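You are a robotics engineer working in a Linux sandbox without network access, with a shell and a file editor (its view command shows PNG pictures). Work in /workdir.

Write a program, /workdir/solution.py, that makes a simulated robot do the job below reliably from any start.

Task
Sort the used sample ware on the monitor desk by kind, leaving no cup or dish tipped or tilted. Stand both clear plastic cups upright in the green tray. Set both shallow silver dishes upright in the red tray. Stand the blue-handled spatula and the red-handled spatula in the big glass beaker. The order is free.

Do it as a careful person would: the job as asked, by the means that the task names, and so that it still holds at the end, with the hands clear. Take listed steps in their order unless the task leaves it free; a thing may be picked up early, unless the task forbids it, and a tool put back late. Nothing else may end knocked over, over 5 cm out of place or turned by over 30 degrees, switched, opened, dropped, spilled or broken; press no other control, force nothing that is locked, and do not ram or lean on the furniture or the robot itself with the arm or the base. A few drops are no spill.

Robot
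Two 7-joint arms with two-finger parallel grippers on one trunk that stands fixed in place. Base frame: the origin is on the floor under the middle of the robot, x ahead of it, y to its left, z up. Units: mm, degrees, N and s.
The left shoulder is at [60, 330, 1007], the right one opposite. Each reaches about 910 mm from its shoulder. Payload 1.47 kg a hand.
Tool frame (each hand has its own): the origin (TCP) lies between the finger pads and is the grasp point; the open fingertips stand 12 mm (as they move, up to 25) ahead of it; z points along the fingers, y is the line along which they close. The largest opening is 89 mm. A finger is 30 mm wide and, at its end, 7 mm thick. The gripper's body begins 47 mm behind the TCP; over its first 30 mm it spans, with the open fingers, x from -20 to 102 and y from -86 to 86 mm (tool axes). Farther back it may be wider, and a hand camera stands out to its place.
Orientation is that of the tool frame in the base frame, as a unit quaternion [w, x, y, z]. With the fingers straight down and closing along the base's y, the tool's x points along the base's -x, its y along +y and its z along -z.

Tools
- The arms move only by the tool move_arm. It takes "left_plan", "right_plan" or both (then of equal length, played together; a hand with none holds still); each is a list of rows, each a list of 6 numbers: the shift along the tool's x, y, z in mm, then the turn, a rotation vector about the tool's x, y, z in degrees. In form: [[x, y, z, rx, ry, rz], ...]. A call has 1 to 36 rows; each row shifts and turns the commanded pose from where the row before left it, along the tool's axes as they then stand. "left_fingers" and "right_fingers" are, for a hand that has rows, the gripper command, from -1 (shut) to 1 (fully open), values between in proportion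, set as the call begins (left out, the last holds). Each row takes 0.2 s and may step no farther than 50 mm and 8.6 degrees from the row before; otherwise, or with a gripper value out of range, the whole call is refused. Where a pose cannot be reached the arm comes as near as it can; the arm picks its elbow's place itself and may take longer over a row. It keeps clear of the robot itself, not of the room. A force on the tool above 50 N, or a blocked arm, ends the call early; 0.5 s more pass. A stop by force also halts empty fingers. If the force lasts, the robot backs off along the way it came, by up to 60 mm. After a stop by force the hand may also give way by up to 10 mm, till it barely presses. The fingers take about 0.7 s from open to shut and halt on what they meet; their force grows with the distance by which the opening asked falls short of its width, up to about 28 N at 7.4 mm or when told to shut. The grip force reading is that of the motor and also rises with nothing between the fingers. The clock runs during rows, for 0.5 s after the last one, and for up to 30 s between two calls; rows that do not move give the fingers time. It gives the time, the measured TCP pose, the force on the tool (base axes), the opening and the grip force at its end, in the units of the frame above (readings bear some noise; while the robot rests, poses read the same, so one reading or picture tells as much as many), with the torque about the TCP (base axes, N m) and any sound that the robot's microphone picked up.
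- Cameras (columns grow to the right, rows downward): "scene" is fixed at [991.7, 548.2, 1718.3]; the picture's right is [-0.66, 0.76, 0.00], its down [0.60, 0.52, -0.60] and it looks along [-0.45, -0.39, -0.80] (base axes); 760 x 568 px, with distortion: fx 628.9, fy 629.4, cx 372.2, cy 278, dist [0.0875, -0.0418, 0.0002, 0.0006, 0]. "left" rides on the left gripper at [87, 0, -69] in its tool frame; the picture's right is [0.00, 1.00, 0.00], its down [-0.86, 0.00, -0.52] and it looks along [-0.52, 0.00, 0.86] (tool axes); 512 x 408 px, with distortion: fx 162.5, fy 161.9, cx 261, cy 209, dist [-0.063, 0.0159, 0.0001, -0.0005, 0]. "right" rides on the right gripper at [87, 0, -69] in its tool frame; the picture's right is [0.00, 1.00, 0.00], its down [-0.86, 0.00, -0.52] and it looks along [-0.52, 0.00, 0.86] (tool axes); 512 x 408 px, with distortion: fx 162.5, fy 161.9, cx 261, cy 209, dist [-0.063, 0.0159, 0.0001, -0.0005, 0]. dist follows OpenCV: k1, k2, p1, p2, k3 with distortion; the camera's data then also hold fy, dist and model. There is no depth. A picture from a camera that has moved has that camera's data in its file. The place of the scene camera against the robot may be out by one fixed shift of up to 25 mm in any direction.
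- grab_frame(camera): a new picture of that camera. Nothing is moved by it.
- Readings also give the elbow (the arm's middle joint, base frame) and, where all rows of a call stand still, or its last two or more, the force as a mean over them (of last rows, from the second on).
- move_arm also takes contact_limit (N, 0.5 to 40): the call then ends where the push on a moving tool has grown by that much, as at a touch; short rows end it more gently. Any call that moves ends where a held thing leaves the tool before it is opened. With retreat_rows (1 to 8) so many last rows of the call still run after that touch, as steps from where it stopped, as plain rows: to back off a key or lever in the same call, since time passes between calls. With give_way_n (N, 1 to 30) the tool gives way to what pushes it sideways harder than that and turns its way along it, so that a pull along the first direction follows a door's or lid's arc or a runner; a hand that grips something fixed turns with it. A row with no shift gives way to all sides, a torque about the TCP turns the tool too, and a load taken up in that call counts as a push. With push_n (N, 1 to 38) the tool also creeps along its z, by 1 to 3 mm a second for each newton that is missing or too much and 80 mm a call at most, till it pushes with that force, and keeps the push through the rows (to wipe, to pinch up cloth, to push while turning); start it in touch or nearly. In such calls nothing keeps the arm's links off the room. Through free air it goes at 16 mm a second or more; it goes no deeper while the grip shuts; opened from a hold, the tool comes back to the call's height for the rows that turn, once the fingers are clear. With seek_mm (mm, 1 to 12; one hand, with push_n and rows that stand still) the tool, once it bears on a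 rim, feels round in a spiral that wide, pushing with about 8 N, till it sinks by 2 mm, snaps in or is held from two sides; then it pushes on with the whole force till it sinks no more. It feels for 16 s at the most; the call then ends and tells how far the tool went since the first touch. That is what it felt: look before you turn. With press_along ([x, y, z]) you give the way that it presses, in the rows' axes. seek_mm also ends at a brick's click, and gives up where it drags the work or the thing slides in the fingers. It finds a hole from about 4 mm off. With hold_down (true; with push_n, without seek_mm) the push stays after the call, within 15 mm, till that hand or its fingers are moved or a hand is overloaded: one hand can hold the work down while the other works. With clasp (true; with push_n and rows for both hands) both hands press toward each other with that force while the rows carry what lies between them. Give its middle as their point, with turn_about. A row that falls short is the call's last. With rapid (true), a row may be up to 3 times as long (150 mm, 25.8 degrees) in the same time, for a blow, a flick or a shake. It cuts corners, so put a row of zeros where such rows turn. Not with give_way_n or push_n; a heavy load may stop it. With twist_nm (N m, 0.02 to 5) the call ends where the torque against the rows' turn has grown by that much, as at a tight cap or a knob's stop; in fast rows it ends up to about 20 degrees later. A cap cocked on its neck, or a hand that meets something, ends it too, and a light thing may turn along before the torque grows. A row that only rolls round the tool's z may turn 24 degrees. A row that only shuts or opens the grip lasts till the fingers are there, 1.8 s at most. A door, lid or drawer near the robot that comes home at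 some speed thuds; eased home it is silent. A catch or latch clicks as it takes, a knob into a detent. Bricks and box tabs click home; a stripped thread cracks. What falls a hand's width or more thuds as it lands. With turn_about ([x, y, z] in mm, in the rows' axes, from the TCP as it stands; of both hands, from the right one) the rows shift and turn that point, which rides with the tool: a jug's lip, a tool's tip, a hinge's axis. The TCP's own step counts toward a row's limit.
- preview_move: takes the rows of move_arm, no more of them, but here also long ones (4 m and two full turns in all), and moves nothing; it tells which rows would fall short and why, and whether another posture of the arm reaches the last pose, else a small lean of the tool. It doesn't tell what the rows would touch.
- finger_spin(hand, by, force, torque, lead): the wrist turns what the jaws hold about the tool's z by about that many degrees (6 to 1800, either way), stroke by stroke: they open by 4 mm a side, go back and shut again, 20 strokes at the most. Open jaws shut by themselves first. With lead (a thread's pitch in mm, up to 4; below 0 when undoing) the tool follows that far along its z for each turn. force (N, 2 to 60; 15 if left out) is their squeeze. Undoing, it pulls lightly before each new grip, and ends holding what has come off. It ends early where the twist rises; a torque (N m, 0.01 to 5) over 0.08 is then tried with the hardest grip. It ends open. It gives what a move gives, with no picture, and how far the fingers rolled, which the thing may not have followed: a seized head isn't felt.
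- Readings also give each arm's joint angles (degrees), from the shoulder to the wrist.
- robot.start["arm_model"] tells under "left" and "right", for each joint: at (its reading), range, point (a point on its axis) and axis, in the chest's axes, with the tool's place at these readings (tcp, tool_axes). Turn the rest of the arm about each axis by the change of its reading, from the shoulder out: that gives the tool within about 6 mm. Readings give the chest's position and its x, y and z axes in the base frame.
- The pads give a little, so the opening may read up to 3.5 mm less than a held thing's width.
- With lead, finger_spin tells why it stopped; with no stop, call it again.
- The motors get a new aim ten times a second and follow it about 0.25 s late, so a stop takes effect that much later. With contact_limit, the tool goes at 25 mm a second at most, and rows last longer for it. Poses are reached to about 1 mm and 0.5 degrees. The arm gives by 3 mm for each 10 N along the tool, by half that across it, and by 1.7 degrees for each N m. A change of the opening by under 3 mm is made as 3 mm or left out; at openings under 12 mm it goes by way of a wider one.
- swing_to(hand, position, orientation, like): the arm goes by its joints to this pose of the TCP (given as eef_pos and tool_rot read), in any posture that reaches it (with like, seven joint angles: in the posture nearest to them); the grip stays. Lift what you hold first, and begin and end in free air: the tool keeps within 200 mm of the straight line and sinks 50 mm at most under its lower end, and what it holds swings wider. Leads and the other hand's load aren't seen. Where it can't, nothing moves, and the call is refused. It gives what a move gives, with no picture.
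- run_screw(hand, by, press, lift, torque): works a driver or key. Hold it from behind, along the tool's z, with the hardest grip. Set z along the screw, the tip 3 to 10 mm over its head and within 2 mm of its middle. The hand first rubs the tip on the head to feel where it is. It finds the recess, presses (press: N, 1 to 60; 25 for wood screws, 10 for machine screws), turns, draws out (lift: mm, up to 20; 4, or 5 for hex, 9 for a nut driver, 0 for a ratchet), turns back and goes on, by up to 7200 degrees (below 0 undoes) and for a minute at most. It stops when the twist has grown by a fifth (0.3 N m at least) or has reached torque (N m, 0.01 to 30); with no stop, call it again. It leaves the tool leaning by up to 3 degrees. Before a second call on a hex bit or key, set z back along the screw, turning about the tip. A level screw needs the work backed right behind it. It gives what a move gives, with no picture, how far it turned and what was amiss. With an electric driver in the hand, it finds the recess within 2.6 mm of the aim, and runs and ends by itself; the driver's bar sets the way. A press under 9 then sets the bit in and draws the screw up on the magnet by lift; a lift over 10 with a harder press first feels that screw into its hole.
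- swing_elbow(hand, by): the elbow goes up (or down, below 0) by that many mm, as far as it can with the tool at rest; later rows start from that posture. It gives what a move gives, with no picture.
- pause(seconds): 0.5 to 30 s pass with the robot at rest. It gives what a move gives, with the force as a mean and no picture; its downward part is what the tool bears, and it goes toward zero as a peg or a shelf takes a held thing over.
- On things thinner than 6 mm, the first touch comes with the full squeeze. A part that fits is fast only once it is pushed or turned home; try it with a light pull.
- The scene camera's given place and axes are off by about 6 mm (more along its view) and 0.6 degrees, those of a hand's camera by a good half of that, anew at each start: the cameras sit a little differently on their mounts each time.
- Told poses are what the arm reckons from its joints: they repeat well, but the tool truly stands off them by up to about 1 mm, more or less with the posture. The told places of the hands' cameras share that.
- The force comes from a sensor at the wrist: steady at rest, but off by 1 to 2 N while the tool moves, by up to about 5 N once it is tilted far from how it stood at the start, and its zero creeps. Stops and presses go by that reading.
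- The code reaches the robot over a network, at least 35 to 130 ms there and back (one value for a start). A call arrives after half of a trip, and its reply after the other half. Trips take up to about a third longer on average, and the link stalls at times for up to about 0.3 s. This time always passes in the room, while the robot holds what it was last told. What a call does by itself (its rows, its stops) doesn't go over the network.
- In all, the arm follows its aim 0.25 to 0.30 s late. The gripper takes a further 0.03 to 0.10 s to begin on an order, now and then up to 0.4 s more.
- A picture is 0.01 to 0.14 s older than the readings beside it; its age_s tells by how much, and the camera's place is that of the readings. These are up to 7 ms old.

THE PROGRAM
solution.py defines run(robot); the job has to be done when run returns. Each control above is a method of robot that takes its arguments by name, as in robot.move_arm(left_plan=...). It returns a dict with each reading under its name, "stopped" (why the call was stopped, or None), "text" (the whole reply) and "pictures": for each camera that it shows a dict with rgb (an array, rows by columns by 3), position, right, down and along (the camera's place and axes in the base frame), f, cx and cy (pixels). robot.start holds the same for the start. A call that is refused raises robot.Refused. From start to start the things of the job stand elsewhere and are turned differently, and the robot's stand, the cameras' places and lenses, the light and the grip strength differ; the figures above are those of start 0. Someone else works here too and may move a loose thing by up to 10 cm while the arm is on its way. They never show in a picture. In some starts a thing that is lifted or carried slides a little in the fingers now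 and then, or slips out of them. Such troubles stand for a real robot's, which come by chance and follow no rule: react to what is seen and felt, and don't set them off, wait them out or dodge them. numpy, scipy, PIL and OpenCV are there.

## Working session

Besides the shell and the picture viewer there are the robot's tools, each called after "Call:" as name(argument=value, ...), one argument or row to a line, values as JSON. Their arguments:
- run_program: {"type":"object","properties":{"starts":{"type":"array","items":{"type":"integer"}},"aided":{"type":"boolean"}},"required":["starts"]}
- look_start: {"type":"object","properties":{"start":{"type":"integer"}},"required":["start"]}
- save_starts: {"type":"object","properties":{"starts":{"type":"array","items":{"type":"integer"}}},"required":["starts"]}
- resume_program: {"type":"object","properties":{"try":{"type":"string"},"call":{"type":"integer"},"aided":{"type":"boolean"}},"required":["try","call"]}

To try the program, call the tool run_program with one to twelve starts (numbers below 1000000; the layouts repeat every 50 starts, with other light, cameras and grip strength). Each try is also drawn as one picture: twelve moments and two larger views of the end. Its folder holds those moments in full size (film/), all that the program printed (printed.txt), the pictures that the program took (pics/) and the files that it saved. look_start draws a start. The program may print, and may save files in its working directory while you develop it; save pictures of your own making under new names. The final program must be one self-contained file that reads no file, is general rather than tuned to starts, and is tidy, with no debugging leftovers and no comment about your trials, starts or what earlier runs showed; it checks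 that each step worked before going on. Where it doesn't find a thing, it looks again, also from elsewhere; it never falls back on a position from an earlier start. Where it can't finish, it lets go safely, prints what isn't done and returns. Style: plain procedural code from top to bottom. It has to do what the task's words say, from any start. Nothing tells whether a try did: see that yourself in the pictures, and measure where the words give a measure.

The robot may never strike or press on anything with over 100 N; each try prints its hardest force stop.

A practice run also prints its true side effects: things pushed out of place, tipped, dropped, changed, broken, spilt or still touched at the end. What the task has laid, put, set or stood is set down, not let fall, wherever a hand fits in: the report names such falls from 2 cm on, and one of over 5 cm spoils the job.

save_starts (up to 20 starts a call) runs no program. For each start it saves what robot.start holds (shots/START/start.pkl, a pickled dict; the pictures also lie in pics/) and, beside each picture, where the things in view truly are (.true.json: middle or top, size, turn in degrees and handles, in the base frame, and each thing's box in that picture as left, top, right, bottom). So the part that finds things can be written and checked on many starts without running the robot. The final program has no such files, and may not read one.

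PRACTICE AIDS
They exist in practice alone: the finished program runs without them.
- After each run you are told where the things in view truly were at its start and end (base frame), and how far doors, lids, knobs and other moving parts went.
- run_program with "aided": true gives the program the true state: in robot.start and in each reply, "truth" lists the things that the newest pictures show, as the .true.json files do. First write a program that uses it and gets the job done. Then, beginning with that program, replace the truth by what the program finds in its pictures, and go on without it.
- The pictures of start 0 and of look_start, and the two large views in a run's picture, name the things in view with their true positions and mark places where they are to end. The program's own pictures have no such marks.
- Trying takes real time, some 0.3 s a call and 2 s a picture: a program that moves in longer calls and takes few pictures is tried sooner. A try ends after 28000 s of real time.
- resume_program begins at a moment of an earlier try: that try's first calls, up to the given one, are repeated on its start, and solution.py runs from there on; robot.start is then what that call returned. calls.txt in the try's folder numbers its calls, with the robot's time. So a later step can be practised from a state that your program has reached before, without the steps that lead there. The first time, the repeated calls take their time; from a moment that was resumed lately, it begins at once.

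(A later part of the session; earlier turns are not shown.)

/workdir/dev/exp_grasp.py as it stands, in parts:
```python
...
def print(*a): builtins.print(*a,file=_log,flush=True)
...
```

Call:
run_program(
  starts=[36,37,38,39,40,41],
  aided=false,
)

```text
start 36: the program ran to its end; ended at 378 s after 189 calls; force stops 0; side effects: none; picture: runs/023_start36/film.png
truly, at the start (base frame, mm): tall sample cup middle [653.0, 41.0, 828.0], turned -66.0 degrees; passed tray top [586.0, 464.0, 788.0], turned 48.0 degrees; sample cup middle [582.0, 68.0, 821.0], turned 90.0 degrees; weighing dish middle [520.0, 150.0, 793.0], turned -90.0 degrees; rejected tray top [623.0, -305.0, 788.0], turned -23.0 degrees; weighing dish middle [710.0, -130.0, 793.0], turned -90.0 degrees; lab spatula middle [517.0, -8.0, 791.0], turned -24.0 degrees; mixing beaker middle [769.0, 304.0, 831.0], turned 177.0 degrees; lab spatula middle [524.0, -114.0, 791.0], turned -36.0 degrees; rejected tray middle [623.0, -305.0, 796.0], turned -23.0 degrees
truly, at the end (base frame, mm): tall sample cup middle [620.0, 487.0, 831.0], turned -49.0 degrees; passed tray top [586.0, 464.0, 788.0], turned 48.0 degrees; sample cup middle [557.0, 442.0, 824.0], turned 180.0 degrees; weighing dish middle [587.0, -277.0, 795.0], turned -122.0 degrees; rejected tray top [623.0, -305.0, 788.0], turned -23.0 degrees; weighing dish middle [660.0, -335.0, 795.0], turned -90.0 degrees; lab spatula middle [772.0, 314.0, 855.0], turned -127.0 degrees; mixing beaker middle [769.0, 304.0, 831.0], turned 177.0 degrees; lab spatula middle [784.0, 306.0, 857.0], turned -142.0 degrees; die plug knob middle [713.0, -644.0, 1052.0], slid to 0.0 (shut 0.0, open 35.0); melt flow tester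 start button middle [569.0, -692.0, 847.0], slid to -0.0 (shut 0.0, open 4.0); melt flow tester heat button middle [569.0, -726.0, 847.0], slid to -0.0 (shut 0.0, open 4.0); passed tray middle [586.0, 464.0, 796.0], turned 48.0 degrees; melt flow tester purge button middle [569.0, -760.0, 847.0], slid to -0.0 (shut 0.0, open 4.0)
truly, parts that move: die plug knob slides from 0 (shut) to 35 (open) mm: 0 at the start, 0 to 0 on the way, 0 at the end; melt flow tester start button slides from 0 (shut) to 4 (open) mm: -0 at the start, -0 to -0 on the way, -0 at the end; melt flow tester heat button slides from 0 (shut) to 4 (open) mm: -0 at the start, -0 to -0 on the way, -0 at the end; melt flow tester purge button slides from 0 (shut) to 4 (open) mm: -0 at the start, -0 to -0 on the way, -0 at the end; computer power button slides from 0 (shut) to 4 (open) mm: -0 at the start, -0 to -0 on the way, -0 at the end; melt flow tester cut button slides from 0 (shut) to 4 (open) mm: -0 at the start, -0 to -0 on the way, -0 at the end; melt flow tester power switch turns from 0 (shut) to 24 (open) degrees: -0 at the start, -0 to -0 on the way, -0 at the end; near chair seat turns from 0 (shut) to 360 (open) degrees: -0 at the start, -0 to -0 on the way, -0 at the end
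All the ware is sorted.

start 37: the program ran to its end; ended at 521 s after 254 calls; force stops 0; side effects: none; picture: runs/023_start37/film.png
truly, at the start (base frame, mm): tall sample cup middle [661.0, -12.0, 828.0], turned -78.0 degrees; passed tray top [536.0, 550.0, 788.0], turned 176.0 degrees; sample cup middle [645.0, 166.0, 821.0], turned -117.0 degrees; weighing dish middle [520.0, 150.0, 793.0], turned -90.0 degrees; rejected tray top [641.0, -332.0, 788.0], turned -53.0 degrees; weighing dish middle [710.0, -130.0, 793.0], turned -90.0 degrees; lab spatula middle [564.0, 58.0, 791.0], turned 169.0 degrees; mixing beaker middle [564.0, 266.0, 831.0], turned 144.0 degrees; lab spatula middle [499.0, -151.0, 791.0], turned -151.0 degrees
truly, at the end (base frame, mm): tall sample cup middle [575.0, 539.0, 831.0], turned -64.0 degrees; passed tray top [536.0, 550.0, 788.0], turned 176.0 degrees; sample cup middle [489.0, 535.0, 824.0], turned 48.0 degrees; weighing dish middle [629.0, -290.0, 795.0], turned -144.0 degrees; rejected tray top [641.0, -332.0, 788.0], turned -53.0 degrees; weighing dish middle [660.0, -378.0, 795.0], turned -125.0 degrees; lab spatula middle [574.0, 274.0, 856.0], turned -111.0 degrees; mixing beaker middle [564.0, 266.0, 831.0], turned 144.0 degrees; lab spatula middle [561.0, 276.0, 856.0], turned -100.0 degrees; passed tray middle [536.0, 550.0, 796.0], turned 176.0 degrees; melt flow tester start button middle [569.0, -692.0, 847.0], slid to -0.0 (shut 0.0, open 4.0); melt flow tester heat button middle [569.0, -726.0, 847.0], slid to -0.0 (shut 0.0, open 4.0); melt flow tester purge button middle [569.0, -760.0, 847.0], slid to -0.0 (shut 0.0, open 4.0)
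truly, parts that move: die plug knob slides from 0 (shut) to 35 (open) mm: 0 at the start, 0 to 0 on the way, 0 at the end; melt flow tester start button slides from 0 (shut) to 4 (open) mm: -0 at the start, -0 to -0 on the way, -0 at the end; melt flow tester heat button slides from 0 (shut) to 4 (open) mm: -0 at the start, -0 to -0 on the way, -0 at the end; melt flow tester purge button slides from 0 (shut) to 4 (open) mm: -0 at the start, -0 to -0 on the way, -0 at the end; computer power button slides from 0 (shut) to 4 (open) mm: -0 at the start, -0 to -0 on the way, -0 at the end; melt flow tester cut button slides from 0 (shut) to 4 (open) mm: -0 at the start, -0 to -0 on the way, -0 at the end; melt flow tester power switch turns from 0 (shut) to 24 (open) degrees: -0 at the start, -0 to -0 on the way, -0 at the end; near chair seat turns from 0 (shut) to 360 (open) degrees: -0 at the start, -0 to -0 on the way, -0 at the end
All the ware is sorted.

start 38: the program ran to its end; ended at 402 s after 193 calls; force stops 0; side effects: none; picture: runs/023_start38/film.png
truly, at the start (base frame, mm): tall sample cup middle [647.0, -20.0, 828.0], turned 151.0 degrees; passed tray top [529.0, 448.0, 788.0], turned 153.0 degrees; sample cup middle [648.0, 82.0, 821.0], turned -140.0 degrees; weighing dish middle [489.0, 183.0, 793.0], turned -2.0 degrees; rejected tray top [660.0, -307.0, 788.0], turned -103.0 degrees; weighing dish middle [710.0, -130.0, 793.0], turned -90.0 degrees; lab spatula middle [481.0, -24.0, 791.0], turned -88.0 degrees; mixing beaker middle [726.0, 417.0, 831.0], turned 127.0 degrees; lab spatula middle [572.0, -11.0, 791.0], turned -81.0 degrees
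truly, at the end (base frame, mm): tall sample cup middle [570.0, 438.0, 831.0], turned 150.0 degrees; passed tray top [529.0, 448.0, 788.0], turned 153.0 degrees; sample cup middle [495.0, 459.0, 824.0], turned -141.0 degrees; weighing dish middle [686.0, -265.0, 795.0], turned -92.0 degrees; rejected tray top [660.0, -307.0, 788.0], turned -103.0 degrees; weighing dish middle [666.0, -354.0, 795.0], turned -136.0 degrees; lab spatula middle [719.0, 430.0, 857.0], turned -93.0 degrees; mixing beaker middle [726.0, 417.0, 831.0], turned 127.0 degrees; lab spatula middle [732.0, 425.0, 855.0], turned -109.0 degrees; passed tray middle [529.0, 448.0, 796.0], turned 153.0 degrees; melt flow tester start button middle [569.0, -692.0, 847.0], slid to -0.0 (shut 0.0, open 4.0); melt flow tester heat button middle [569.0, -726.0, 847.0], slid to -0.0 (shut 0.0, open 4.0); melt flow tester purge button middle [569.0, -760.0, 847.0], slid to -0.0 (shut 0.0, open 4.0)
truly, parts that move: die plug knob slides from 0 (shut) to 35 (open) mm: 0 at the start, 0 to 0 on the way, 0 at the end; melt flow tester start button slides from 0 (shut) to 4 (open) mm: -0 at the start, -0 to -0 on the way, -0 at the end; melt flow tester heat button slides from 0 (shut) to 4 (open) mm: -0 at the start, -0 to -0 on the way, -0 at the end; melt flow tester purge button slides from 0 (shut) to 4 (open) mm: -0 at the start, -0 to -0 on the way, -0 at the end; computer power button slides from 0 (shut) to 4 (open) mm: -0 at the start, -0 to -0 on the way, -0 at the end; melt flow tester cut button slides from 0 (shut) to 4 (open) mm: -0 at the start, -0 to -0 on the way, -0 at the end; melt flow tester power switch turns from 0 (shut) to 24 (open) degrees: -0 at the start, -0 to -0 on the way, -0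 at the end; near chair seat turns from 0 (shut) to 360 (open) degrees: -0 at the start, -0 to -0 on the way, -0 at the end
All the ware is sorted.

start 39: the program ran to its end; ended at 463 s after 223 calls; force stops 0; side effects: none; picture: runs/023_start39/film.png
truly, at the start (base frame, mm): tall sample cup middle [664.0, -42.0, 828.0], turned -81.0 degrees; passed tray top [535.0, 573.0, 788.0], turned 154.0 degrees; sample cup middle [670.0, 167.0, 821.0], turned -140.0 degrees; weighing dish middle [496.0, 158.0, 793.0], turned 3.0 degrees; rejected tray top [652.0, -365.0, 788.0], turned 124.0 degrees; weighing dish middle [710.0, -130.0, 793.0], turned -90.0 degrees; lab spatula middle [688.0, 68.0, 791.0], turned -7.0 degrees; mixing beaker middle [536.0, 332.0, 831.0], turned -111.0 degrees; lab spatula middle [525.0, -11.0, 791.0], turned 162.0 degrees
truly, at the end (base frame, mm): tall sample cup middle [505.0, 600.0, 831.0], turned 84.0 degrees; passed tray top [535.0, 573.0, 788.0], turned 154.0 degrees; sample cup middle [586.0, 570.0, 824.0], turned -125.0 degrees; weighing dish middle [640.0, -320.0, 795.0], turned -86.0 degrees; rejected tray top [652.0, -365.0, 788.0], turned 124.0 degrees; weighing dish middle [668.0, -410.0, 795.0], turned -118.0 degrees; lab spatula middle [541.0, 342.0, 855.0], turned -95.0 degrees; mixing beaker middle [536.0, 332.0, 831.0], turned -111.0 degrees; lab spatula middle [527.0, 343.0, 857.0], turned -80.0 degrees; passed tray middle [535.0, 573.0, 796.0], turned 154.0 degrees; melt flow tester start button middle [569.0, -692.0, 847.0], slid to -0.0 (shut 0.0, open 4.0); melt flow tester heat button middle [569.0, -726.0, 847.0], slid to -0.0 (shut 0.0, open 4.0); melt flow tester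 purge button middle [569.0, -760.0, 847.0], slid to -0.0 (shut 0.0, open 4.0)
truly, parts that move: die plug knob slides from 0 (shut) to 35 (open) mm: 0 at the start, 0 to 0 on the way, 0 at the end; melt flow tester start button slides from 0 (shut) to 4 (open) mm: -0 at the start, -0 to -0 on the way, -0 at the end; melt flow tester heat button slides from 0 (shut) to 4 (open) mm: -0 at the start, -0 to -0 on the way, -0 at the end; melt flow tester purge button slides from 0 (shut) to 4 (open) mm: -0 at the start, -0 to -0 on the way, -0 at the end; computer power button slides from 0 (shut) to 4 (open) mm: -0 at the start, -0 to -0 on the way, -0 at the end; melt flow tester cut button slides from 0 (shut) to 4 (open) mm: -0 at the start, -0 to -0 on the way, -0 at the end; melt flow tester power switch turns from 0 (shut) to 24 (open) degrees: -0 at the start, -0 to -0 on the way, -0 at the end; near chair seat turns from 0 (shut) to 360 (open) degrees: -0 at the start, -0 to -0 on the way, -0 at the end
All the ware is sorted.

start 40: the program ran to its end; ended at 408 s after 198 calls; force stops 0; side effects: none; picture: runs/023_start40/film.png
truly, at the start (base frame, mm): tall sample cup middle [653.0, 90.0, 828.0], turned -175.0 degrees; passed tray top [672.0, 570.0, 788.0], turned 17.0 degrees; sample cup middle [682.0, 239.0, 821.0], turned 101.0 degrees; weighing dish middle [568.0, 240.0, 793.0], turned -175.0 degrees; rejected tray top [681.0, -294.0, 788.0], turned -109.0 degrees; weighing dish middle [760.0, -80.0, 793.0], turned -90.0 degrees; lab spatula middle [560.0, -92.0, 791.0], turned -141.0 degrees; mixing beaker middle [707.0, 390.0, 831.0], turned -117.0 degrees; lab spatula middle [731.0, 30.0, 791.0], turned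 -7.0 degrees
truly, at the end (base frame, mm): tall sample cup middle [639.0, 550.0, 831.0], turned -144.0 degrees; passed tray top [672.0, 570.0, 788.0], turned 17.0 degrees; sample cup middle [705.0, 562.0, 824.0], turned 104.0 degrees; weighing dish middle [706.0, -252.0, 795.0], turned 110.0 degrees; rejected tray top [681.0, -294.0, 788.0], turned -109.0 degrees; weighing dish middle [682.0, -341.0, 795.0], turned -165.0 degrees; lab spatula middle [721.0, 397.0, 857.0], turned -117.0 degrees; mixing beaker middle [707.0, 390.0, 831.0], turned -117.0 degrees; lab spatula middle [705.0, 401.0, 855.0], turned -99.0 degrees; melt flow tester start button middle [619.0, -642.0, 847.0], slid to -0.0 (shut 0.0, open 4.0); die plug knob middle [763.0, -594.0, 1052.0], slid to 0.0 (shut 0.0, open 35.0)
truly, parts that move: melt flow tester start button slides from 0 (shut) to 4 (open) mm: -0 at the start, -0 to -0 on the way, -0 at the end; die plug knob slides from 0 (shut) to 35 (open) mm: 0 at the start, 0 to 0 on the way, 0 at the end; melt flow tester heat button slides from 0 (shut) to 4 (open) mm: -0 at the start, -0 to -0 on the way, -0 at the end; computer power button slides from 0 (shut) to 4 (open) mm: -0 at the start, -0 to -0 on the way, -0 at the end; melt flow tester purge button slides from 0 (shut) to 4 (open) mm: -0 at the start, -0 to -0 on the way, -0 at the end; melt flow tester cut button slides from 0 (shut) to 4 (open) mm: -0 at the start, -0 to -0 on the way, -0 at the end; melt flow tester power switch turns from 0 (shut) to 24 (open) degrees: -0 at the start, -0 to -0 on the way, -0 at the end; near chair seat turns from 0 (shut) to 360 (open) degrees: -0 at the start, -0 to -0 on the way, -0 at the end
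All the ware is sorted.

start 41: the program ran to its end; ended at 497 s after 233 calls; force stops 0; side effects: none; picture: runs/023_start41/film.png
truly, at the start (base frame, mm): tall sample cup middle [679.0, 52.0, 828.0], turned 127.0 degrees; passed tray top [656.0, 500.0, 788.0], turned -173.0 degrees; sample cup middle [619.0, 223.0, 821.0], turned -141.0 degrees; weighing dish middle [505.0, 216.0, 793.0], turned -177.0 degrees; rejected tray top [621.0, -332.0, 788.0], turned 8.0 degrees; weighing dish middle [710.0, -130.0, 793.0], turned -90.0 degrees; lab spatula middle [577.0, -81.0, 791.0], turned -2.0 degrees; mixing beaker middle [767.0, 43.0, 831.0], turned 167.0 degrees; lab spatula middle [546.0, 11.0, 791.0], turned -3.0 degrees
truly, at the end (base frame, mm): tall sample cup middle [688.0, 519.0, 831.0], turned 156.0 degrees; passed tray top [656.0, 500.0, 788.0], turned -173.0 degrees; sample cup middle [620.0, 485.0, 824.0], turned -129.0 degrees; weighing dish middle [672.0, -343.0, 795.0], turned 137.0 degrees; rejected tray top [621.0, -332.0, 788.0], turned 8.0 degrees; weighing dish middle [579.0, -352.0, 795.0], turned 45.0 degrees; lab spatula middle [777.0, 39.0, 856.0], turned 137.0 degrees; mixing beaker middle [767.0, 43.0, 831.0], turned 167.0 degrees; lab spatula middle [768.0, 30.0, 856.0], turned 123.0 degrees; melt flow tester start button middle [569.0, -692.0, 847.0], slid to -0.0 (shut 0.0, open 4.0); melt flow tester heat button middle [569.0, -726.0, 847.0], slid to -0.0 (shut 0.0, open 4.0); melt flow tester purge button middle [569.0, -760.0, 847.0], slid to -0.0 (shut 0.0, open 4.0)
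truly, parts that move: die plug knob slides from 0 (shut) to 35 (open) mm: 0 at the start, 0 to 0 on the way, 0 at the end; melt flow tester start button slides from 0 (shut) to 4 (open) mm: -0 at the start, -0 to -0 on the way, -0 at the end; melt flow tester heat button slides from 0 (shut) to 4 (open) mm: -0 at the start, -0 to -0 on the way, -0 at the end; melt flow tester purge button slides from 0 (shut) to 4 (open) mm: -0 at the start, -0 to -0 on the way, -0 at the end; computer power button slides from 0 (shut) to 4 (open) mm: -0 at the start, -0 to -0 on the way, -0 at the end; melt flow tester cut button slides from 0 (shut) to 4 (open) mm: -0 at the start, -0 to -0 on the way, -0 at the end; melt flow tester power switch turns from 0 (shut) to 24 (open) degrees: -0 at the start, -0 to -0 on the way, -0 at the end; near chair seat turns from 0 (shut) to 360 (open) degrees: -0 at the start, -0 to -0 on the way, -0 at the end
All the ware is sorted.
```

```bash
cd /workdir && for r in 022_start30 022_start33 022_start34 023_start37 023_start39 023_start41; do echo "== $r"; wc -l runs/$r/calls.txt; cat runs/$r/printed.txt | head; done; head -30 runs/023_start37/calls.txt | cut -c1-220
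```

```text
== 022_start30
290 runs/022_start30/calls.txt
All the ware is sorted.
== 022_start33
242 runs/022_start33/calls.txt
All the ware is sorted.
== 022_start34
241 runs/022_start34/calls.txt
All the ware is sorted.
== 023_start37
254 runs/023_start37/calls.txt
All the ware is sorted.
== 023_start39
223 runs/023_start39/calls.txt
All the ware is sorted.
== 023_start41
233 runs/023_start41/calls.txt
All the ware is sorted.
1 3.5 s swing_to
2 5.6 s swing_to
3 7.7 s swing_to
4 7.8 s grab_frame
5 9.7 s swing_to
6 11.4 s swing_to
7 11.5 s grab_frame
8 15.2 s swing_to
9 15.2 s grab_frame
10 17.9 s swing_to
11 18.0 s grab_frame
12 19.7 s swing_to
13 21.1 s swing_to
14 22.5 s swing_to
15 23.8 s swing_to
16 23.9 s grab_frame
17 25.8 s swing_to
18 27.5 s swing_to
19 27.6 s grab_frame
20 31.3 s swing_to
21 31.3 s grab_frame
22 34.0 s swing_to
23 34.1 s grab_frame
24 66.3 s swing_to
25 67.8 s swing_to
26 69.3 s swing_to
27 70.8 s swing_to
28 72.4 s move_arm
29 73.2 s move_arm
30 73.2 s grab_frame
```

View /workdir/runs/023_start37/film.png

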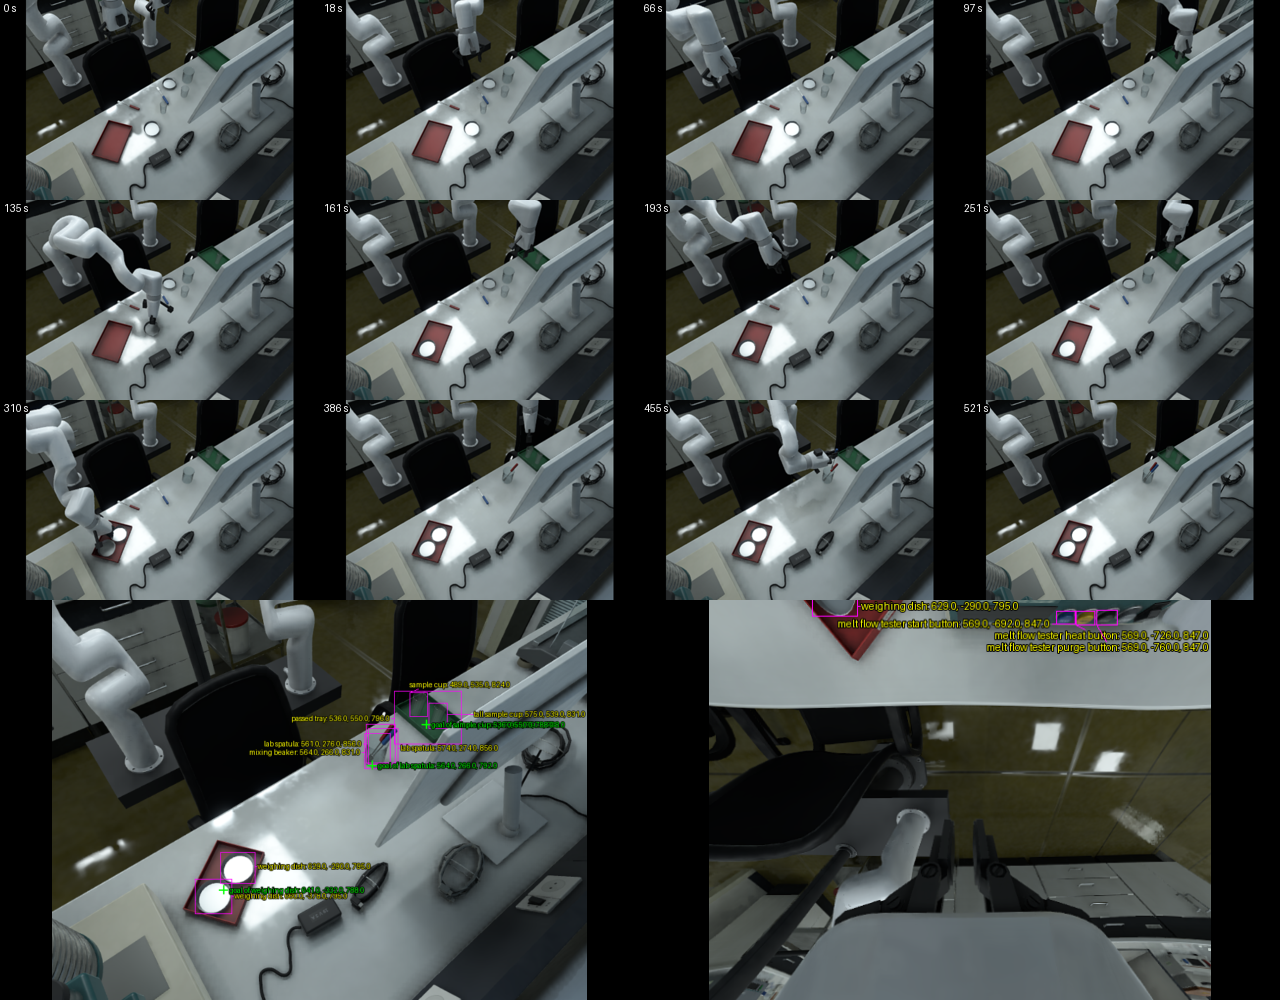

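```bash
cd /workdir && sed -n 700,1170p solution.py
```

```text
def free_space(cell, points, *ignored):
    """Distance of points from the furniture and from all things but the ignored ones."""
    distances = [distance_to(thing, points) for thing in cell.things
                 if thing.pose is not None and not any(thing is other for other in ignored)]
    return np.minimum.reduce(distances + [off_furniture(cell, points)])


def clearance(cell, hand, joints, gap, ignored):
    """Least free space round the arm and its hand."""
    tools, points, axes = forward(cell.arms[hand], joints)
    spheres = hand_spheres(gap)
    forearm = points[:, 4:5] + axes[:, 4:5] * SIDE[hand] * np.array([[0], [70], [140], [210], [280]])
    wrist = points[:, 5:6] + axes[:, 5:6] * np.array([[-65], [65]])
    centres = np.concatenate([carried(tools, spheres[:, :3]), forearm, wrist, points[:, 3:4]], 1)
    radii = np.r_[spheres[:, 3], np.full(8, 62)]
    over_desk = (centres[..., 2] - radii - DESK)[:, radii > 10].min(1)
    upper_arm = points[:, 1:2] - SIDE[hand] * UPPER_ARM @ axes[:, 1:3] - cell.room
    rim = line_points(list(zip(CHAIR_RIM, CHAIR_RIM[1:])))[0]
    off_chair = cdist(upper_arm.reshape(-1, 3), rim).reshape(len(joints), -1).min(1) - RIM_DISTANCE
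    return np.minimum.reduce([(free_space(cell, centres, ignored) - radii).min(1), over_desk, 2 * off_chair])


def penalty(margin, scale):
    """A cost that grows as a margin shrinks and is infinite where none is left."""
    return np.where(margin > 0, np.exp(-np.abs(margin) / scale), np.inf)


def follow(cell, hand, joints, paths, gap, ignored):
    """Joint angles at the end of each path of tool poses, and its cost."""
    arm = cell.arms[hand]
    costs = []
    for tools in np.swapaxes(paths, 0, 1):
        joints, miss = solve(arm, tools, joints, 4)
        play = np.minimum(joints - arm.limits[0], arm.limits[1] - joints).min(1)
        play = np.minimum.reduce([play, joints[:, 3] - 30, 150 - joints[:, 5], np.abs(joints[:, 5]) + 8])
        cost = np.where(miss < 2, 4 * penalty(play - 6, 12), np.inf)
        costs.append(cost + 8 * penalty(clearance(cell, hand, joints, gap, ignored) - 0.5, 10))
    return joints, np.max(costs, 0) + np.mean(costs, 0)


def load_cost(cell, thing, paths, ignored=None):
    """Cost of each path of a held thing's poses, by how near it comes to other things."""
    costs = 4 * penalty(free_space(cell, carried(paths, skin_points(thing.kind)), thing, ignored).min(2), 10)
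    return costs.max(1) + costs.mean(1)


# ---------------------------------------------------------------- choosing grasps, places and routes

def grasps(thing):
    """Manners of holding the thing: a cost, and an array of tool poses in the thing's frame."""
    spins = turn(Z, np.arange(0, 360, 15))
    _, height, _, radius = CONES[thing.kind][-1]
    if thing.kind == "dish":
        pinch = shift([0, 40, 6.5]) @ turn(X, -20) @ DOWN @ along(Z, -24.5)
        return [(0, spins @ pinch), (0.3, spins @ pinch @ turn(Z, 180))]
    if lean_of(thing.pose) < 60:
        return [(tilt / 50, spins @ facing_down([0, 0, height - 12], 0, tilt)) for tilt in (10, 25, 40)]
    axis, foot = thing.pose[:3, 2], thing.pose[:3, 3]
    heading = np.degrees(np.arctan2(axis[1], axis[0]))
    manners = []
    for about, slant, cost in LYING_GRASPS:
        tips = foot + axis * (height - 28)
        tips[2] = max(tips[2] - 0.92 * radius, DESK) + 2 + 15 * np.sin(np.radians(abs(slant)))
        tool = facing_down(tips, heading + about, slant) @ along(Z, -fingertip(GAPS[thing.kind][2]))
        manners.append((cost, (inv(thing.pose) @ tool)[None]))
    return manners


def fellows(cell, thing):
    """The other things in sight that belong in the same tray or beaker."""
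    return [other for other in cell.things
            if other.home is thing.home and other is not thing and other.pose is not None]


def home_spots(cell, thing, least=1.0):
    """Spots in the thing's tray or beaker, with some least margin, that leave room for its fellow."""
    home = thing.home
    if home.kind == "beaker":
        return carried(home.pose, FLOOR["beaker"] * Z[None])
    radius = CONES[thing.kind][-1][3] + 1
    local = grid(np.arange(-70, 71), np.arange(-40, 41), [FLOOR["tray"]])
    spots = carried(home.pose, local)
    margin = free_space(cell, spots + 14 * Z, thing) - radius
    if not any(map(is_home, fellows(cell, thing))):
        margin = np.minimum(margin, 2 * (norm(local[:, :2], axis=1) - radius))
    return spots[best_apart(spots, margin - max(least, 0.4 * margin.max()), 25, 6)]


def into_beaker(cell, thing, poses):
    """The poses of a spatula, each shifted to where it goes in farthest from the glass and its fellow."""
    _, height, foot_radius, top_radius = CONES["beaker"][0]
    poses = shift(grid(np.arange(-24, 25, 4), np.arange(-24, 25, 4), [0]))[:, None] @ poses
    spine = carried(poses, grid([0], [0], [0, 14, 28, 50, 70, 88, 105, 125, 145]))
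    girth = np.array([7, 6.5, 6.5, 2, 2, 6.5, 6.5, 6.5, 6.5])
    x, y, z = np.moveaxis(spine - thing.home.pose[:3, 3], -1, 0)
    glass = beyond(foot_radius + (top_radius - foot_radius) * z / height - 1 - np.hypot(x, y), z - height)
    margin = (glass - girth).min(2)
    inside = margin > 2
    for fellow in filter(is_home, fellows(cell, thing)):
        way_in = spine[inside] + grid([0], [0], np.arange(0, OVER_BEAKER, 10))[:, None, None]
        margin[inside] = np.minimum(margin[inside], (distance_to(fellow, way_in) - girth).min((0, 2)))
    return poses[margin.argmax(0), np.arange(poses.shape[1])], margin.max(0)


def desk_spots(cell, thing):
    """Free spots on the desk that both arms reach."""
    spots = grid(cell.room[0] + DESK_EDGE + np.arange(80, 250, 10), np.arange(-150, 151, 10), [DESK])
    margin = np.minimum(free_space(cell, spots + 10 * Z, thing), 110) - 55
    return spots[best_apart(spots, margin - 0.15 * np.abs(spots[:, 1] - 50 * np.sign(thing.home.pose[1, 3])), 50, 6)]


def attitude(start, lean, spin, share=1.0):
    """The start pose moved to the origin, then brought to a lean and spun about the vertical, or part of the way."""
    hinge = np.cross(Z, start[:3, 2]) + 1e-6 * X
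    righted = turn(hinge / norm(hinge), share * (lean - lean_of(start)))
    return turn(Z, share * spin) @ righted @ shift(-start[:3, 3]) @ start


def set_downs(cell, hand, joints, thing, grasp, to_home):
    """The few cheapest ways to set the held thing down, at home or on a free spot of the desk."""
    arm = cell.arms[hand]
    spots = home_spots(cell, thing) if to_home else desk_spots(cell, thing)
    if len(spots) == 0:
        return []
    leans = [0] if thing.kind != "spatula" else SPATULA_LEANS if to_home else [90]
    rank, lean, spin = grid(range(len(spots)), leans, np.arange(-270, 271, 15)).T
    spots = spots[rank.astype(int)]
    placed = shift(spots) @ attitude(forward(arm, joints[None])[0][0] @ inv(grasp), lean, spin)
    cost, entry, entered = 0.15 * rank + np.abs(spin) / 120, CARRY_HEIGHTS[0], None
    if thing.kind == "spatula" and to_home:
        placed, margin = into_beaker(cell, thing, placed)
        cost, entry, entered = cost + 16 * penalty(margin + 3, 6), OVER_BEAKER, thing.home
    elif thing.kind == "spatula":
        placed = along(Z, 6) @ placed @ along(Z, -75)
        cost += 3 * (1 + placed[:, 0, 2])      # a blade that points away from the robot is easy to take

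    tools, rise = placed @ grasp, along(Z, np.linspace(0, entry, 6))
    down = posture(arm, tools)
    cost += load_cost(cell, thing, rise @ placed[:, None], entered)
    cost += follow(cell, hand, down, rise @ tools[:, None], GAPS[thing.kind][3], thing)[1]
    cost += follow(cell, hand, down, withdrawal(tools), GAPS[thing.kind][4], thing)[1]
    wrist_turn = down[:, 6] - joints[6] + joints[0] - down[:, 0]
    cost += np.where(np.abs(wrist_turn - arm.side * spin) < 150, 0, np.inf)
    cost += sum(12 * np.exp(-norm(placed[:, :3, 3] - snag, axis=1) / 12) for snag in thing.snags)
    for fellow in fellows(cell, thing) if to_home else []:
        away = norm(spots - fellow.pose[:3, 3], axis=1)
        cost += (away.max() - away) / 50
    return [SimpleNamespace(cost=cost[i], spot=spots[i], lean=lean[i], spin=spin[i], pose=placed[i],
                            joints=down[i], entry=entry)
            for i in np.argsort(cost)[:6] if np.isfinite(cost[i])]


def routes_to(start, end):
    """Paths of a thing's poses from a start to over a set-down, with each one's height and bow."""
    height, bow, late = np.array([(height, *bow) for height in CARRY_HEIGHTS for bow in BOWS]).T[..., None]
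    share = np.linspace(0, 1, 15)
    line = (end.pose - start)[:3, 3] * [1, 1, 0]
    across = np.cross(Z, line) / (norm(line) + 30)
    feet = start[:3, 3] + share[:, None] * line + (bow * np.sin(np.pi * share ** late))[..., None] * across
    gone, to_go = (np.clip(part * norm(line) - 70, 0, None) for part in (share, 1 - share))
    feet[..., 2] = np.maximum(DESK + height, np.maximum(start[2, 3] - gone, DESK + end.entry - to_go))
    return shift(feet) @ attitude(start, end.lean, end.spin, share), height[:, 0], bow[:, 0]


def plan_carry(cell, hand, joints, thing, grasp, to_home):
    """Cheapest set-down for the held thing, with the route of tool poses that leads over it."""
    ends = set_downs(cell, hand, joints, thing, grasp, to_home)
    if not ends:
        return None
    start = forward(cell.arms[hand], joints[None])[0][0] @ inv(grasp)
    routes, height, bow = map(np.concatenate, zip(*[routes_to(start, end) for end in ends]))
    ends = [end for end in ends for _ in range(len(routes) // len(ends))]
    paths = np.concatenate([routes, [[end.pose] for end in ends]], 1) @ grasp
    lifted = solve(cell.arms[hand], paths[:, 0], np.tile(joints, (len(paths), 1)), 4)[0]
    arrived, cost = follow(cell, hand, lifted, paths, GAPS[thing.kind][3], thing)
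    cost += load_cost(cell, thing, routes) + [end.cost for end in ends]

    elbow_drift = np.abs(arrived[:, 2] - [end.joints[2] for end in ends])
    off_desk = np.clip(cell.room[0] + DESK_EDGE + 60 - routes[..., 0, 3], 0, None).mean(1)
    below = middle(thing, routes) * [1, 1, 0] + (DESK + 8) * Z
    over_things = (free_space(cell, below, thing) < 45).mean(1) * norm(below[:, -1] - below[:, 0], axis=1)
    cost += np.clip(elbow_drift - 30, 0, None) / 8 + off_desk / 5 + over_things / 80 + np.abs(bow) / 200
    cost += (height - CARRY_HEIGHTS[0]) / (5 if "cup" in thing.kind else 20)
    way = cost.argmin()
    if not np.isfinite(cost[way]):
        return None
    return SimpleNamespace(cost=cost[way], route=paths[way, :-1], end=ends[way].pose, spot=ends[way].spot)


def withdrawal(tools):
    """Paths that back away along the fingers."""
    return tools[:, None] @ along(Z, [0, -15, -35, -70, -HOVER])


def plan_pick(cell, thing, to_home):
    """Cheapest hand and grasp from which the thing can also be carried on."""
    plans = []
    for hand, arm in cell.arms.items():
        for awkwardness, manner in grasps(thing):
            tools = thing.pose @ manner
            joints = posture(arm, tools)
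            hover, cost = follow(cell, hand, joints, withdrawal(tools), GAPS[thing.kind][0], thing)
            cost += np.abs(joints[:, 6]) / 120 + awkwardness + thing.tries * cell.random.random(len(cost))
            for i in np.argsort(cost)[:2]:
                carry = np.isfinite(cost[i]) and plan_carry(cell, hand, joints[i], thing, manner[i], to_home)
                if carry:
                    plans.append(SimpleNamespace(cost=cost[i] + carry.cost, thing=thing, hand=hand,
                                                 grasp=manner[i], hover=hover[i], to_home=to_home))
    return min(plans, key=lambda plan: plan.cost, default=None)


def next_plan(cell):
    """The first easy transfer that is left to do, or else the least hard. Spatulas rather go last."""
    plans = []
    for thing in cell.things:
        if thing.home is None or thing.pose is None or thing.home.pose is None:
            continue
        if thing.tries < MOST_TRIES and not may_stay(cell, thing):
            plan = plan_pick(cell, thing, True) or plan_pick(cell, thing, False)
            if plan is not None:
                detour = 0 if plan.to_home else 15 if len(home_spots(cell, thing)) > 0 else 50
                plans.append((plan.cost + detour + 10 * (thing.kind == "spatula"), plan))
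                if plan.to_home and plan.cost < 10:
                    break
    return min(plans, key=lambda entry: entry[0], default=(0, None))[1]


def is_home(thing):
    """Whether the thing, as last seen, stands where and as it should."""
    if thing.pose is None or thing.home.pose is None:
        return False
    if thing.kind == "spatula":
        return distance_to(thing.home, carried(thing.pose, 55 * Z[None]))[0] < 3 and lean_of(thing.pose) < 50
    inside = over_tray(thing.home, thing.pose[None, :3, 3], -CONES[thing.kind][0][2])[0]
    return inside and thing.pose[2, 3] < DESK + FLOOR["tray"] + 7 and lean_of(thing.pose) < 7


def may_stay(cell, thing):
    """Whether the thing is at home and not in the way of a fellow that is still to come."""
    return is_home(thing) and all(is_home(fellow) or len(home_spots(cell, fellow, 2.0)) > 0
                                  for fellow in fellows(cell, thing))


# ---------------------------------------------------------------- moving

def tool_pose(cell, hand):
    """The hand's measured pose."""
    pose = shift(cell.reading[hand + "_eef_pos"])
    pose[:3, :3] = Rotation.from_quat(np.roll(cell.reading[hand + "_tool_rot"], -1)).as_matrix()
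    return pose


def joints_of(cell, hand):
    """The arm's measured joint angles."""
    return np.array(cell.reading[hand + "_joint angles"], float)


def apart(pose, other):
    """How far two poses differ, with a degree counted as a millimetre."""
    return norm((pose - other)[:3] * [40, 40, 40, 1])


def move(cell, hand, poses, step=22.0, **options):
    """Go in straight lines through the poses. True if the hand arrived without being stopped."""
    rows, here = [], tool_pose(cell, hand)
    for pose in poses:
        change = inv(here) @ pose
        spin = Rotation.from_matrix(change[:3, :3]).as_rotvec(degrees=True)
        count = int(max(norm(change[:3, 3]) / step, norm(spin) / 7)) + 1
        for back in turn(spin, -np.arange(count) / count):
            rows.append((np.r_[back[:3, :3] @ change[:3, 3], spin] / count).tolist())
        here = pose
    for first in range(0, len(rows), 36):
        cell.reading = cell.robot.move_arm(**{hand + "_plan": rows[first:first + 36]}, **options)
        if cell.reading["stopped"]:
            return False
    return apart(tool_pose(cell, hand), here) < 5


def grip(cell, hand, gap):
    """Ask for a finger gap and wait for the fingers."""
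    cell.reading = cell.robot.move_arm(**{hand + "_plan": [[0.0] * 6] * 3, hand + "_fingers": gap / 44.5 - 1})


def holds(cell, hand, thing):
    """Whether the fingers stand as they do on this thing."""
    return GAPS[thing.kind][2] < cell.reading[hand + "_finger_gap"] < GAPS[thing.kind][3]


def back_off(cell, hand, distance=HOVER):
    """Draw the hand back along its fingers."""
    move(cell, hand, [tool_pose(cell, hand) @ along(Z, -distance)])


def swing(cell, hand, joints):
    """Go by the joints to a posture. True if the arm arrived without being stopped."""
    tool = forward(cell.arms[hand], joints[None])[0][0]
    try:
        cell.reading = cell.robot.swing_to(
            hand=hand, position=tool[:3, 3].tolist(), like=joints.tolist(),
            orientation=np.roll(Rotation.from_matrix(tool[:3, :3]).as_quat(), 1).tolist())
    except cell.robot.Refused:
        return False
    return not cell.reading["stopped"]


def raise_elbow(cell, hand):
    """Free an arm that was stopped: lift the hand a little and bring the elbow back up."""
    tool = along(Z, 15) @ tool_pose(cell, hand)
    swing(cell, hand, solve(cell.arms[hand], tool[None], joints_of(cell, hand)[None], 20, 0.6)[0][0])


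def travel(cell, hand, goal):
    """Swing the empty hand to a posture, by a short way that leaves much room."""
    arm, start = cell.arms[hand], joints_of(cell, hand)
    gap = cell.reading[hand + "_finger_gap"]
    if np.abs(goal - start).max() < 3:
        return True
    ways = [[goal]]
    for lift in (10, 20, 35):
        raised = lift * (np.arange(7) == 1)
        ways += [[start - raised, goal - raised, goal], [start - raised, arm.rest, goal - raised, goal]]
    costs = []
    for way in ways:
        path = np.concatenate([np.linspace(a, b, 24) for a, b in zip([start] + way, way)])
        room = clearance(cell, hand, path, gap, None)
        blocked = room.min() < min(room[0], room[-1], 20) - 25
        costs.append(np.inf if blocked else np.exp(-room / 12).sum() + 0.3 * len(way))
    if np.isinf(min(costs)):
        return False
    way = ways[int(np.argmin(costs))]
    return all(swing(cell, hand, joints) for a, b in zip([start] + way, way)
               for joints in np.linspace(a, b, 2 + int(np.abs(b - a)[:6].max() / 45))[1:])


def bring(cell, hand, goal):
    """Swing one hand to a posture, with the other arm out of the way."""
    other = "right" if hand == "left" else "left"
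    return travel(cell, other, cell.arms[other].rest) and travel(cell, hand, goal)


# ---------------------------------------------------------------- taking and putting

def take(cell, plan):
    """Come in on the thing, correcting the aim by sight, and close the fingers on it."""
    hand, thing, planned = plan.hand, plan.thing, plan.thing.pose
    opening, squeeze = GAPS[thing.kind][:2]
    if not bring(cell, hand, plan.hover):
        return False
    grip(cell, hand, opening)
    for back in (HOVER, 45, 0):
        aim = thing.pose
        tool = aim @ plan.grasp @ along(Z, -back)
        if back > 0:
            move(cell, hand, [tool])
        else:
            move(cell, hand, [tool @ along(Z, -42)])
            move(cell, hand, [tool], step=5, contact_limit=4)
        look(cell, hand)
        as_planned = apart(thing.pose, planned) < 15 and apart(tool_pose(cell, hand), tool) < 4
        if thing.in_doubt or may_stay(cell, thing) or not as_planned:
            back_off(cell, hand, HOVER - back)
            return False
    if apart(thing.pose, aim) < 7:
        grip(cell, hand, squeeze)
        if holds(cell, hand, thing):
            thing.grasp = inv(aim) @ tool_pose(cell, hand)
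            return True
        grip(cell, hand, opening)
    back_off(cell, hand)
    thing.in_doubt, thing.views = True, []
    look(cell, hand)
    return False


def carry(cell, hand, thing, to_home):
    """Take the held thing over its place, looking on the way. Gives its set-down pose, or None."""
    plan = plan_carry(cell, hand, joints_of(cell, hand), thing, thing.grasp, to_home)
    if plan is None:
        return None
    end = plan.end
    others = [(other, other.pose) for other in cell.things if other is not thing and other.pose is not None]
    grasp = thing.grasp
    far = norm((plan.route - plan.route[-1])[:, :3, 3], axis=1) > 110
    for leg in (plan.route[far], plan.route[~far]):
        if len(leg) == 0:
            continue
        if not move(cell, hand, leg) or not holds(cell, hand, thing):
            return None
        look(cell, hand, thing)
        if thing.grasp is not grasp or any(apart(other.pose, pose) > 12 for other, pose in others):
            return None
        if to_home and thing.home.in_doubt:
            return None
    if to_home:
        spots = home_spots(cell, thing)
        offsets = spots - plan.spot
        if len(spots) == 0 or norm(offsets, axis=1).min() > 15:
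            return None
        end = shift(offsets[norm(offsets, axis=1).argmin()]) @ end
    return end


def set_down(cell, hand, thing, end):
    """Lower the held thing till it touches. True if it touched where the floor should be."""
    tool = end @ thing.grasp
    above = along(Z, tool_pose(cell, hand)[2, 3] - tool[2, 3]) @ tool
    if not move(cell, hand, [above]):
        return False
    early, late = TOUCH_RANGE[thing.kind]
    if thing.kind == "spatula":
        early += min(8 * len(thing.snags), 22)
    for _ in range(2):
        move(cell, hand, [along(Z, -late) @ tool], step=4, contact_limit=2.5)
        if not holds(cell, hand, thing):
            return False
        if tool_pose(cell, hand)[2, 3] - tool[2, 3] < early:
            return True
    thing.snags.append(end[:3, 3])
    move(cell, hand, [above])
    return False


def put(cell, plan):
    """Lift the thing, carry it to its place, let go of it there and see how it stands."""
    hand, thing, placed = plan.hand, plan.thing, None
    move(cell, hand, [along(Z, CARRY_HEIGHTS[0]) @ tool_pose(cell, hand)])
    for attempt in range(7):
        if placed is None and holds(cell, hand, thing):
            if cell.reading["stopped"]:
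                raise_elbow(cell, hand)
            look(cell, hand, thing)
            end = carry(cell, hand, thing, plan.to_home and attempt < 4 and not thing.home.in_doubt)
            if end is not None and set_down(cell, hand, thing, end):
                placed = end
    if placed is None and holds(cell, hand, thing):
        move(cell, hand, [along(Z, -200) @ tool_pose(cell, hand)], step=4, contact_limit=3)
    thing.pose, thing.in_doubt, thing.views = placed, True, []
    grip(cell, hand, GAPS[thing.kind][4])
    back_off(cell, hand)
    look(cell, hand)


def run(robot):
    """Sort the ware, then park the arms and say what is not done."""
    cell = SimpleNamespace(robot=robot, reading=robot.start, room=np.zeros(3), things=[],
                           arms={hand: read_arm(robot.start, hand) for hand in SIDE},
                           mounts={hand: np.eye(4) for hand in SIDE}, random=np.random.default_rng(1))
    for arm in cell.arms.values():
        arm.rest = posture(arm, facing_down([340, 520 * arm.side, 1150], 0, 0)[None])[0]
    for name, kind, colour, home in THINGS:
        home = next((thing for thing in cell.things if thing.name == home), None)
        cell.things.append(SimpleNamespace(name=name, kind=kind, colour=colour, home=home, pose=None,
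                                           in_doubt=False, views=[], grasp=None, tries=0, snags=[]))

    survey(cell)
    plan = next_plan(cell)
    while plan is not None:
        plan.thing.tries += 1
        if take(cell, plan):
            put(cell, plan)
        unsure = any(thing.in_doubt for thing in cell.things) or plan.thing.tries > 1 and not is_home(plan.thing)
        plan = None if unsure else next_plan(cell)
        if plan is None:
            survey(cell)
            plan = next_plan(cell)

    for hand, arm in cell.arms.items():
        travel(cell, hand, arm.rest)
    undone = [thing.name for thing in cell.things if thing.home is not None and not is_home(thing)]
    print("Not done: " + ", ".join(undone) if undone else "All the ware is sorted.")
```

```bash
cd /workdir && for r in 022_start31 022_start30 022_start33 022_start34 023_start37 023_start39 023_start41 023_start40 023_start38; do echo "== $r"; awk '{c=substr($4,1,1); if ($4=="grab_frame") c="G"; if($4=="swing_to") c="s"; if($4=="move_arm") c="m"; if ($4=="preview_move") c="p"; if ($4=="pause") c="z"; printf "%s", c; if (NR%10==0) printf " "} END {print ""}' runs/$r/calls.txt; done; ls runs/023_start37/pics | head -100 | tr '\n' ' '
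```

```text
== 022_start31
ssssGssGsG sGssssGssG sGsGssssmm GmGmmGmmGm GmGmmmmGsm mGmGmmGmmG mGmGmmmmGs sssmmGmGmm GmmGmGmGmm mmGssmmGmG mmGmmGmGmG mmmmGssmmG mGmmGmmGmG mGmmmmGssm mGmGmmGmmG mGmGmmmmGs ssGsGssGsG sGsssGsGss GssGsGsGss 
== 022_start30
sssGssGsGs GssssGssGs GsGssssmmG mGmmGmmGmG mGmmmmGsmm GmGmmGmmGm GmGmmmmGss ssmmGmGmmG mmGmGmGmmm mGsmmGmGmm GmsmmGmGmm GmmGmmmGss sGsGssGssG sGsGsssGsG ssGsGsGsmm GmGmmGmmGm GmGmmmmGss ssmmGmGmmG mmGmGmGmmm mGssmmGmGm mGmmGmmmGs GsGssGssGs GsGsssGsGs sGsGsGssss mmGmGmmGmm GmGmGmmmmG ssGsGssGss GsGsGsssGs GssGsGsGss 
== 022_start33
sssGssGsGs GssssGssGs GsGssssmmG mGmmGmmGmG mGmmmmGsmm GmGmmGmmGm GmGmmmmGss smmGmGmmGm mGmmmGsssG sGssGssGsG sGsssGsGss GsGsGssmmG mGmmGmmGmG mGmmmmGsss smmGmGmmGm mGmGmGmmmm GsssssmmGm GmmGmmGmGm GmmmmGsssm mGmGmmGmmG mGmGmmmmGs ssssGsGssG ssGsGsGsss GsGssGsGsG ss
== 022_start34
sssGssGsGs GssssGssGs GsGssssmmG mGmmGmmGmG mGmmmmGsmm GmGmmGmmGm GmGmmmmGss ssmmGmGmmG mmGmGGmGmG mmmmGssmmG mGmssmmGmG mmGmmGmGmG mmmmGssssm mGmGmmGmmG mmmGsGsGss GsGsGsssGs GssGsGsGss ssmmGmGmmG mmGmGmGmmm mGssmmGmGm mGmmGmGmGm mmmGssGsGs sGsGsGsssG sGssGsGsGs s
== 023_start37
sssGssGsGs GssssGssGs GsGssssmmG mGmmGmmGmG mGmmmmGsss mmGmGmmGmm GmGmGmmmmG sssGsGsGss GsGsGsssGs GssGsGsGss ssmmGmGmmG mmGmGmGmmm mGssssmmGm GmmGmmGmGm GmmmmGssss mmGmGmmGmm GmGmGmmmmG ssssGsGsGs sGsGsGsssG sGssGsGsGs sssmmGmGmm GmmGmGmGmm mmGssssGsG sGssGsGsGs ssGsGssGsG sGss
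== 023_start39
sssGssGsGs GssssGssGs GsGssssmmG mGmmGmmGmm GmGmmmmGsm mGmGmmGmmG mGmGmmmmGs GsGsGssGsG sGsssGsGss GsGsGsmmGm GmmGmmGmGm GmmmmGsmmG mGmsmmGmGm mGmmGmGmGm mmmGssssmm GmGmmGmmGm GmGmmmmGss mmGmGmmGmm GmGmGmmmmG ssssGsssGs GssGsGsGss sGsGssGsGs Gss
== 023_start41
sssGssGsGs GssssGssGs GsGssssmmG mGmmGmmGmG mGmmmmGsmm GmGmmGmmGm GmGmmmmGss ssmmGmGmmG mmGmGmGmmm mGsmmGmGms mmGmssssGs sGssGsGsGs ssGsGssGsG sGssmmGmGm mGmmGmGmGm mmmGssssmm GmGmmGmmGm GmGmmmmGss smmGmGmmGm mGmGGmGmGm mmmGsssGss GssGsGsGss sGsGssGsGs Gss
== 023_start40
sssGssGsGs GssssGssGs GsGssssmmG mGmmGmmGmG mGmmmmGsss smmGmGmmGm mGmGmGmmmm GssssmmGmG mmGmmGmGmG mmmmGssmmG mGmmGmmGmG mGmmmmGsss smmGmGmmGm mGmGmGmmmm GsssssmmGm GmmGmmGmGm GmmmmGssGs GssGssGsGs GssssGssGs sGsGsGss
== 023_start38
sssGssGsGs GssssGssGs GsGssssmmG mGmmGmmGmG mGmmmmGsmm GmGmmGmmGm GmGmmmmGss ssmmGmGmmG mmGmGmGmmm mGssssmmGm GmmGmmGmGm GmmmmGssss mmGmGmmGmm GmGmGmmmmG ssssmmGmGm mGmmGmGmGm mmmGsGsGss GssGsGsGss sGsGssGsGs Gss
000_left.json 000_left.png 000_right.json 000_right.png 000_scene.json 000_scene.png 005_left.json 005_left.png 009_left.json 009_left.png 011_left.json 011_left.png 014_left.json 014_left.png 020_right.json 020_right.png 023_right.json 023_right.png 026_right.json 026_right.png 028_right.json 028_right.png 037_left.json 037_left.png 039_left.json 039_left.png 043_left.json 043_left.png 046_left.json 046_left.png 049_left.json 049_left.png 051_left.json 051_left.png 057_left.json 057_left.png 065_right.json 065_right.png 067_right.json 067_right.png 070_right.json 070_right.png 074_right.json 074_right.png 077_right.json 077_right.png 079_right.json 079_right.png 085_right.json 085_right.png 089_left.json 089_left.png 092_left.json 092_left.png 094_left.json 094_left.png 097_left.json 097_left.png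 100_left.json 100_left.png 102_left.json 102_left.png 106_right.json 106_right.png 109_right.json 109_right.png 112_right.json 112_right.png 114_right.json 114_right.png 117_right.json 117_right.png 125_left.json 125_left.png 127_left.json 127_left.png 131_left.json 131_left.png 134_left.json 134_left.png 136_left.json 136_left.png 139_left.json 139_left.png 144_left.json 144_left.png 152_right.json 152_right.png 154_right.json 154_right.png 158_right.json 158_right.png 161_right.json 161_right.png 163_right.json 163_right.png 165_right.json 165_right.png 171_right.json 171_right.png 
```

```bash
cd /workdir && cat > dev/moments.py <<'EOF'
"""usage: moments.py RUN out.png call call ...  -> montage of the pictures taken at these grab_frame calls"""
import sys, glob, os
import cv2, numpy as np
def table(run):
    calls = [l.split() for l in open(f'runs/{run}/calls.txt')]
    pics = sorted(p for p in glob.glob(f'runs/{run}/pics/*.png') if not os.path.basename(p).startswith('000_'))
    grabs = [(int(c[0]), float(c[1])) for c in calls if c[3] == 'grab_frame']
    return calls, grabs, pics
if __name__ == '__main__':
    import re
    for run in sys.argv[1:]:
        calls, grabs, pics = table(run)
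        s = ''.join({'grab_frame': 'G', 'swing_to': 's', 'move_arm': 'm'}.get(c[3], '?') for c in calls)
        print(run, len(grabs), len(pics))
        for m in re.finditer(r's+(mmG[mG]*)', s):
            t = m.group(1)
            print('   ', m.start(1) + 1, m.end(1), calls[m.start(1)][1], t, '' if t == 'mmGmGmmGmmGmGmGmmmmG' else '  <<<')
EOF
python3 dev/moments.py 022_start3{0,1,2,3,4,5} 023_start{36,37,38,39,40,41} | grep -v "mmGmGmmGmmGmGmGmmmmG $"; cat runs/023_start37/pics/037_left.json | head -50 | tr -d '\n ' | cut -c1-600
```

```text
022_start30 96 96
    94 102 209.9 mmGmGmmGm   <<<
    104 118 239.7 mmGmGmmGmmGmmmG   <<<
    195 209 417.8 mmGmGmmGmmGmmmG   <<<
022_start31 61 61
022_start32 61 61
022_start33 77 77
    72 86 166.8 mmGmGmmGmmGmmmG   <<<
022_start34 79 79
    73 95 169.0 mmGmGmmGmmGmGGmGmGmmmmG   <<<
    98 103 224.2 mmGmGm   <<<
    130 144 299.4 mmGmGmmGmmGmmmG   <<<
022_start35 61 61
023_start36 60 60
023_start37 83 83
023_start38 61 61
023_start39 74 74
    28 48 74.8 mmGmGmmGmmGmmGmGmmmmG   <<<
    118 123 256.8 mmGmGm   <<<
023_start40 61 61
023_start41 75 75
    94 99 215.3 mmGmGm   <<<
    101 104 241.5 mmGm   <<<
    182 204 409.3 mmGmGmmGmmGmGGmGmGmmmmG   <<<
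{"position":[699.1,-51.8,1048.9],"right":[-0.7033,-0.7108,-0.0062],"down":[-0.6641,0.654,0.3624],"along":[-0.2536,0.259,-0.932],"f":162.5,"cx":261.0,"cy":209.0,"fy":161.9,"dist":[-0.063,0.0159,0.0001,-0.0005,0],"model":"radial","age_s":0.102}
```

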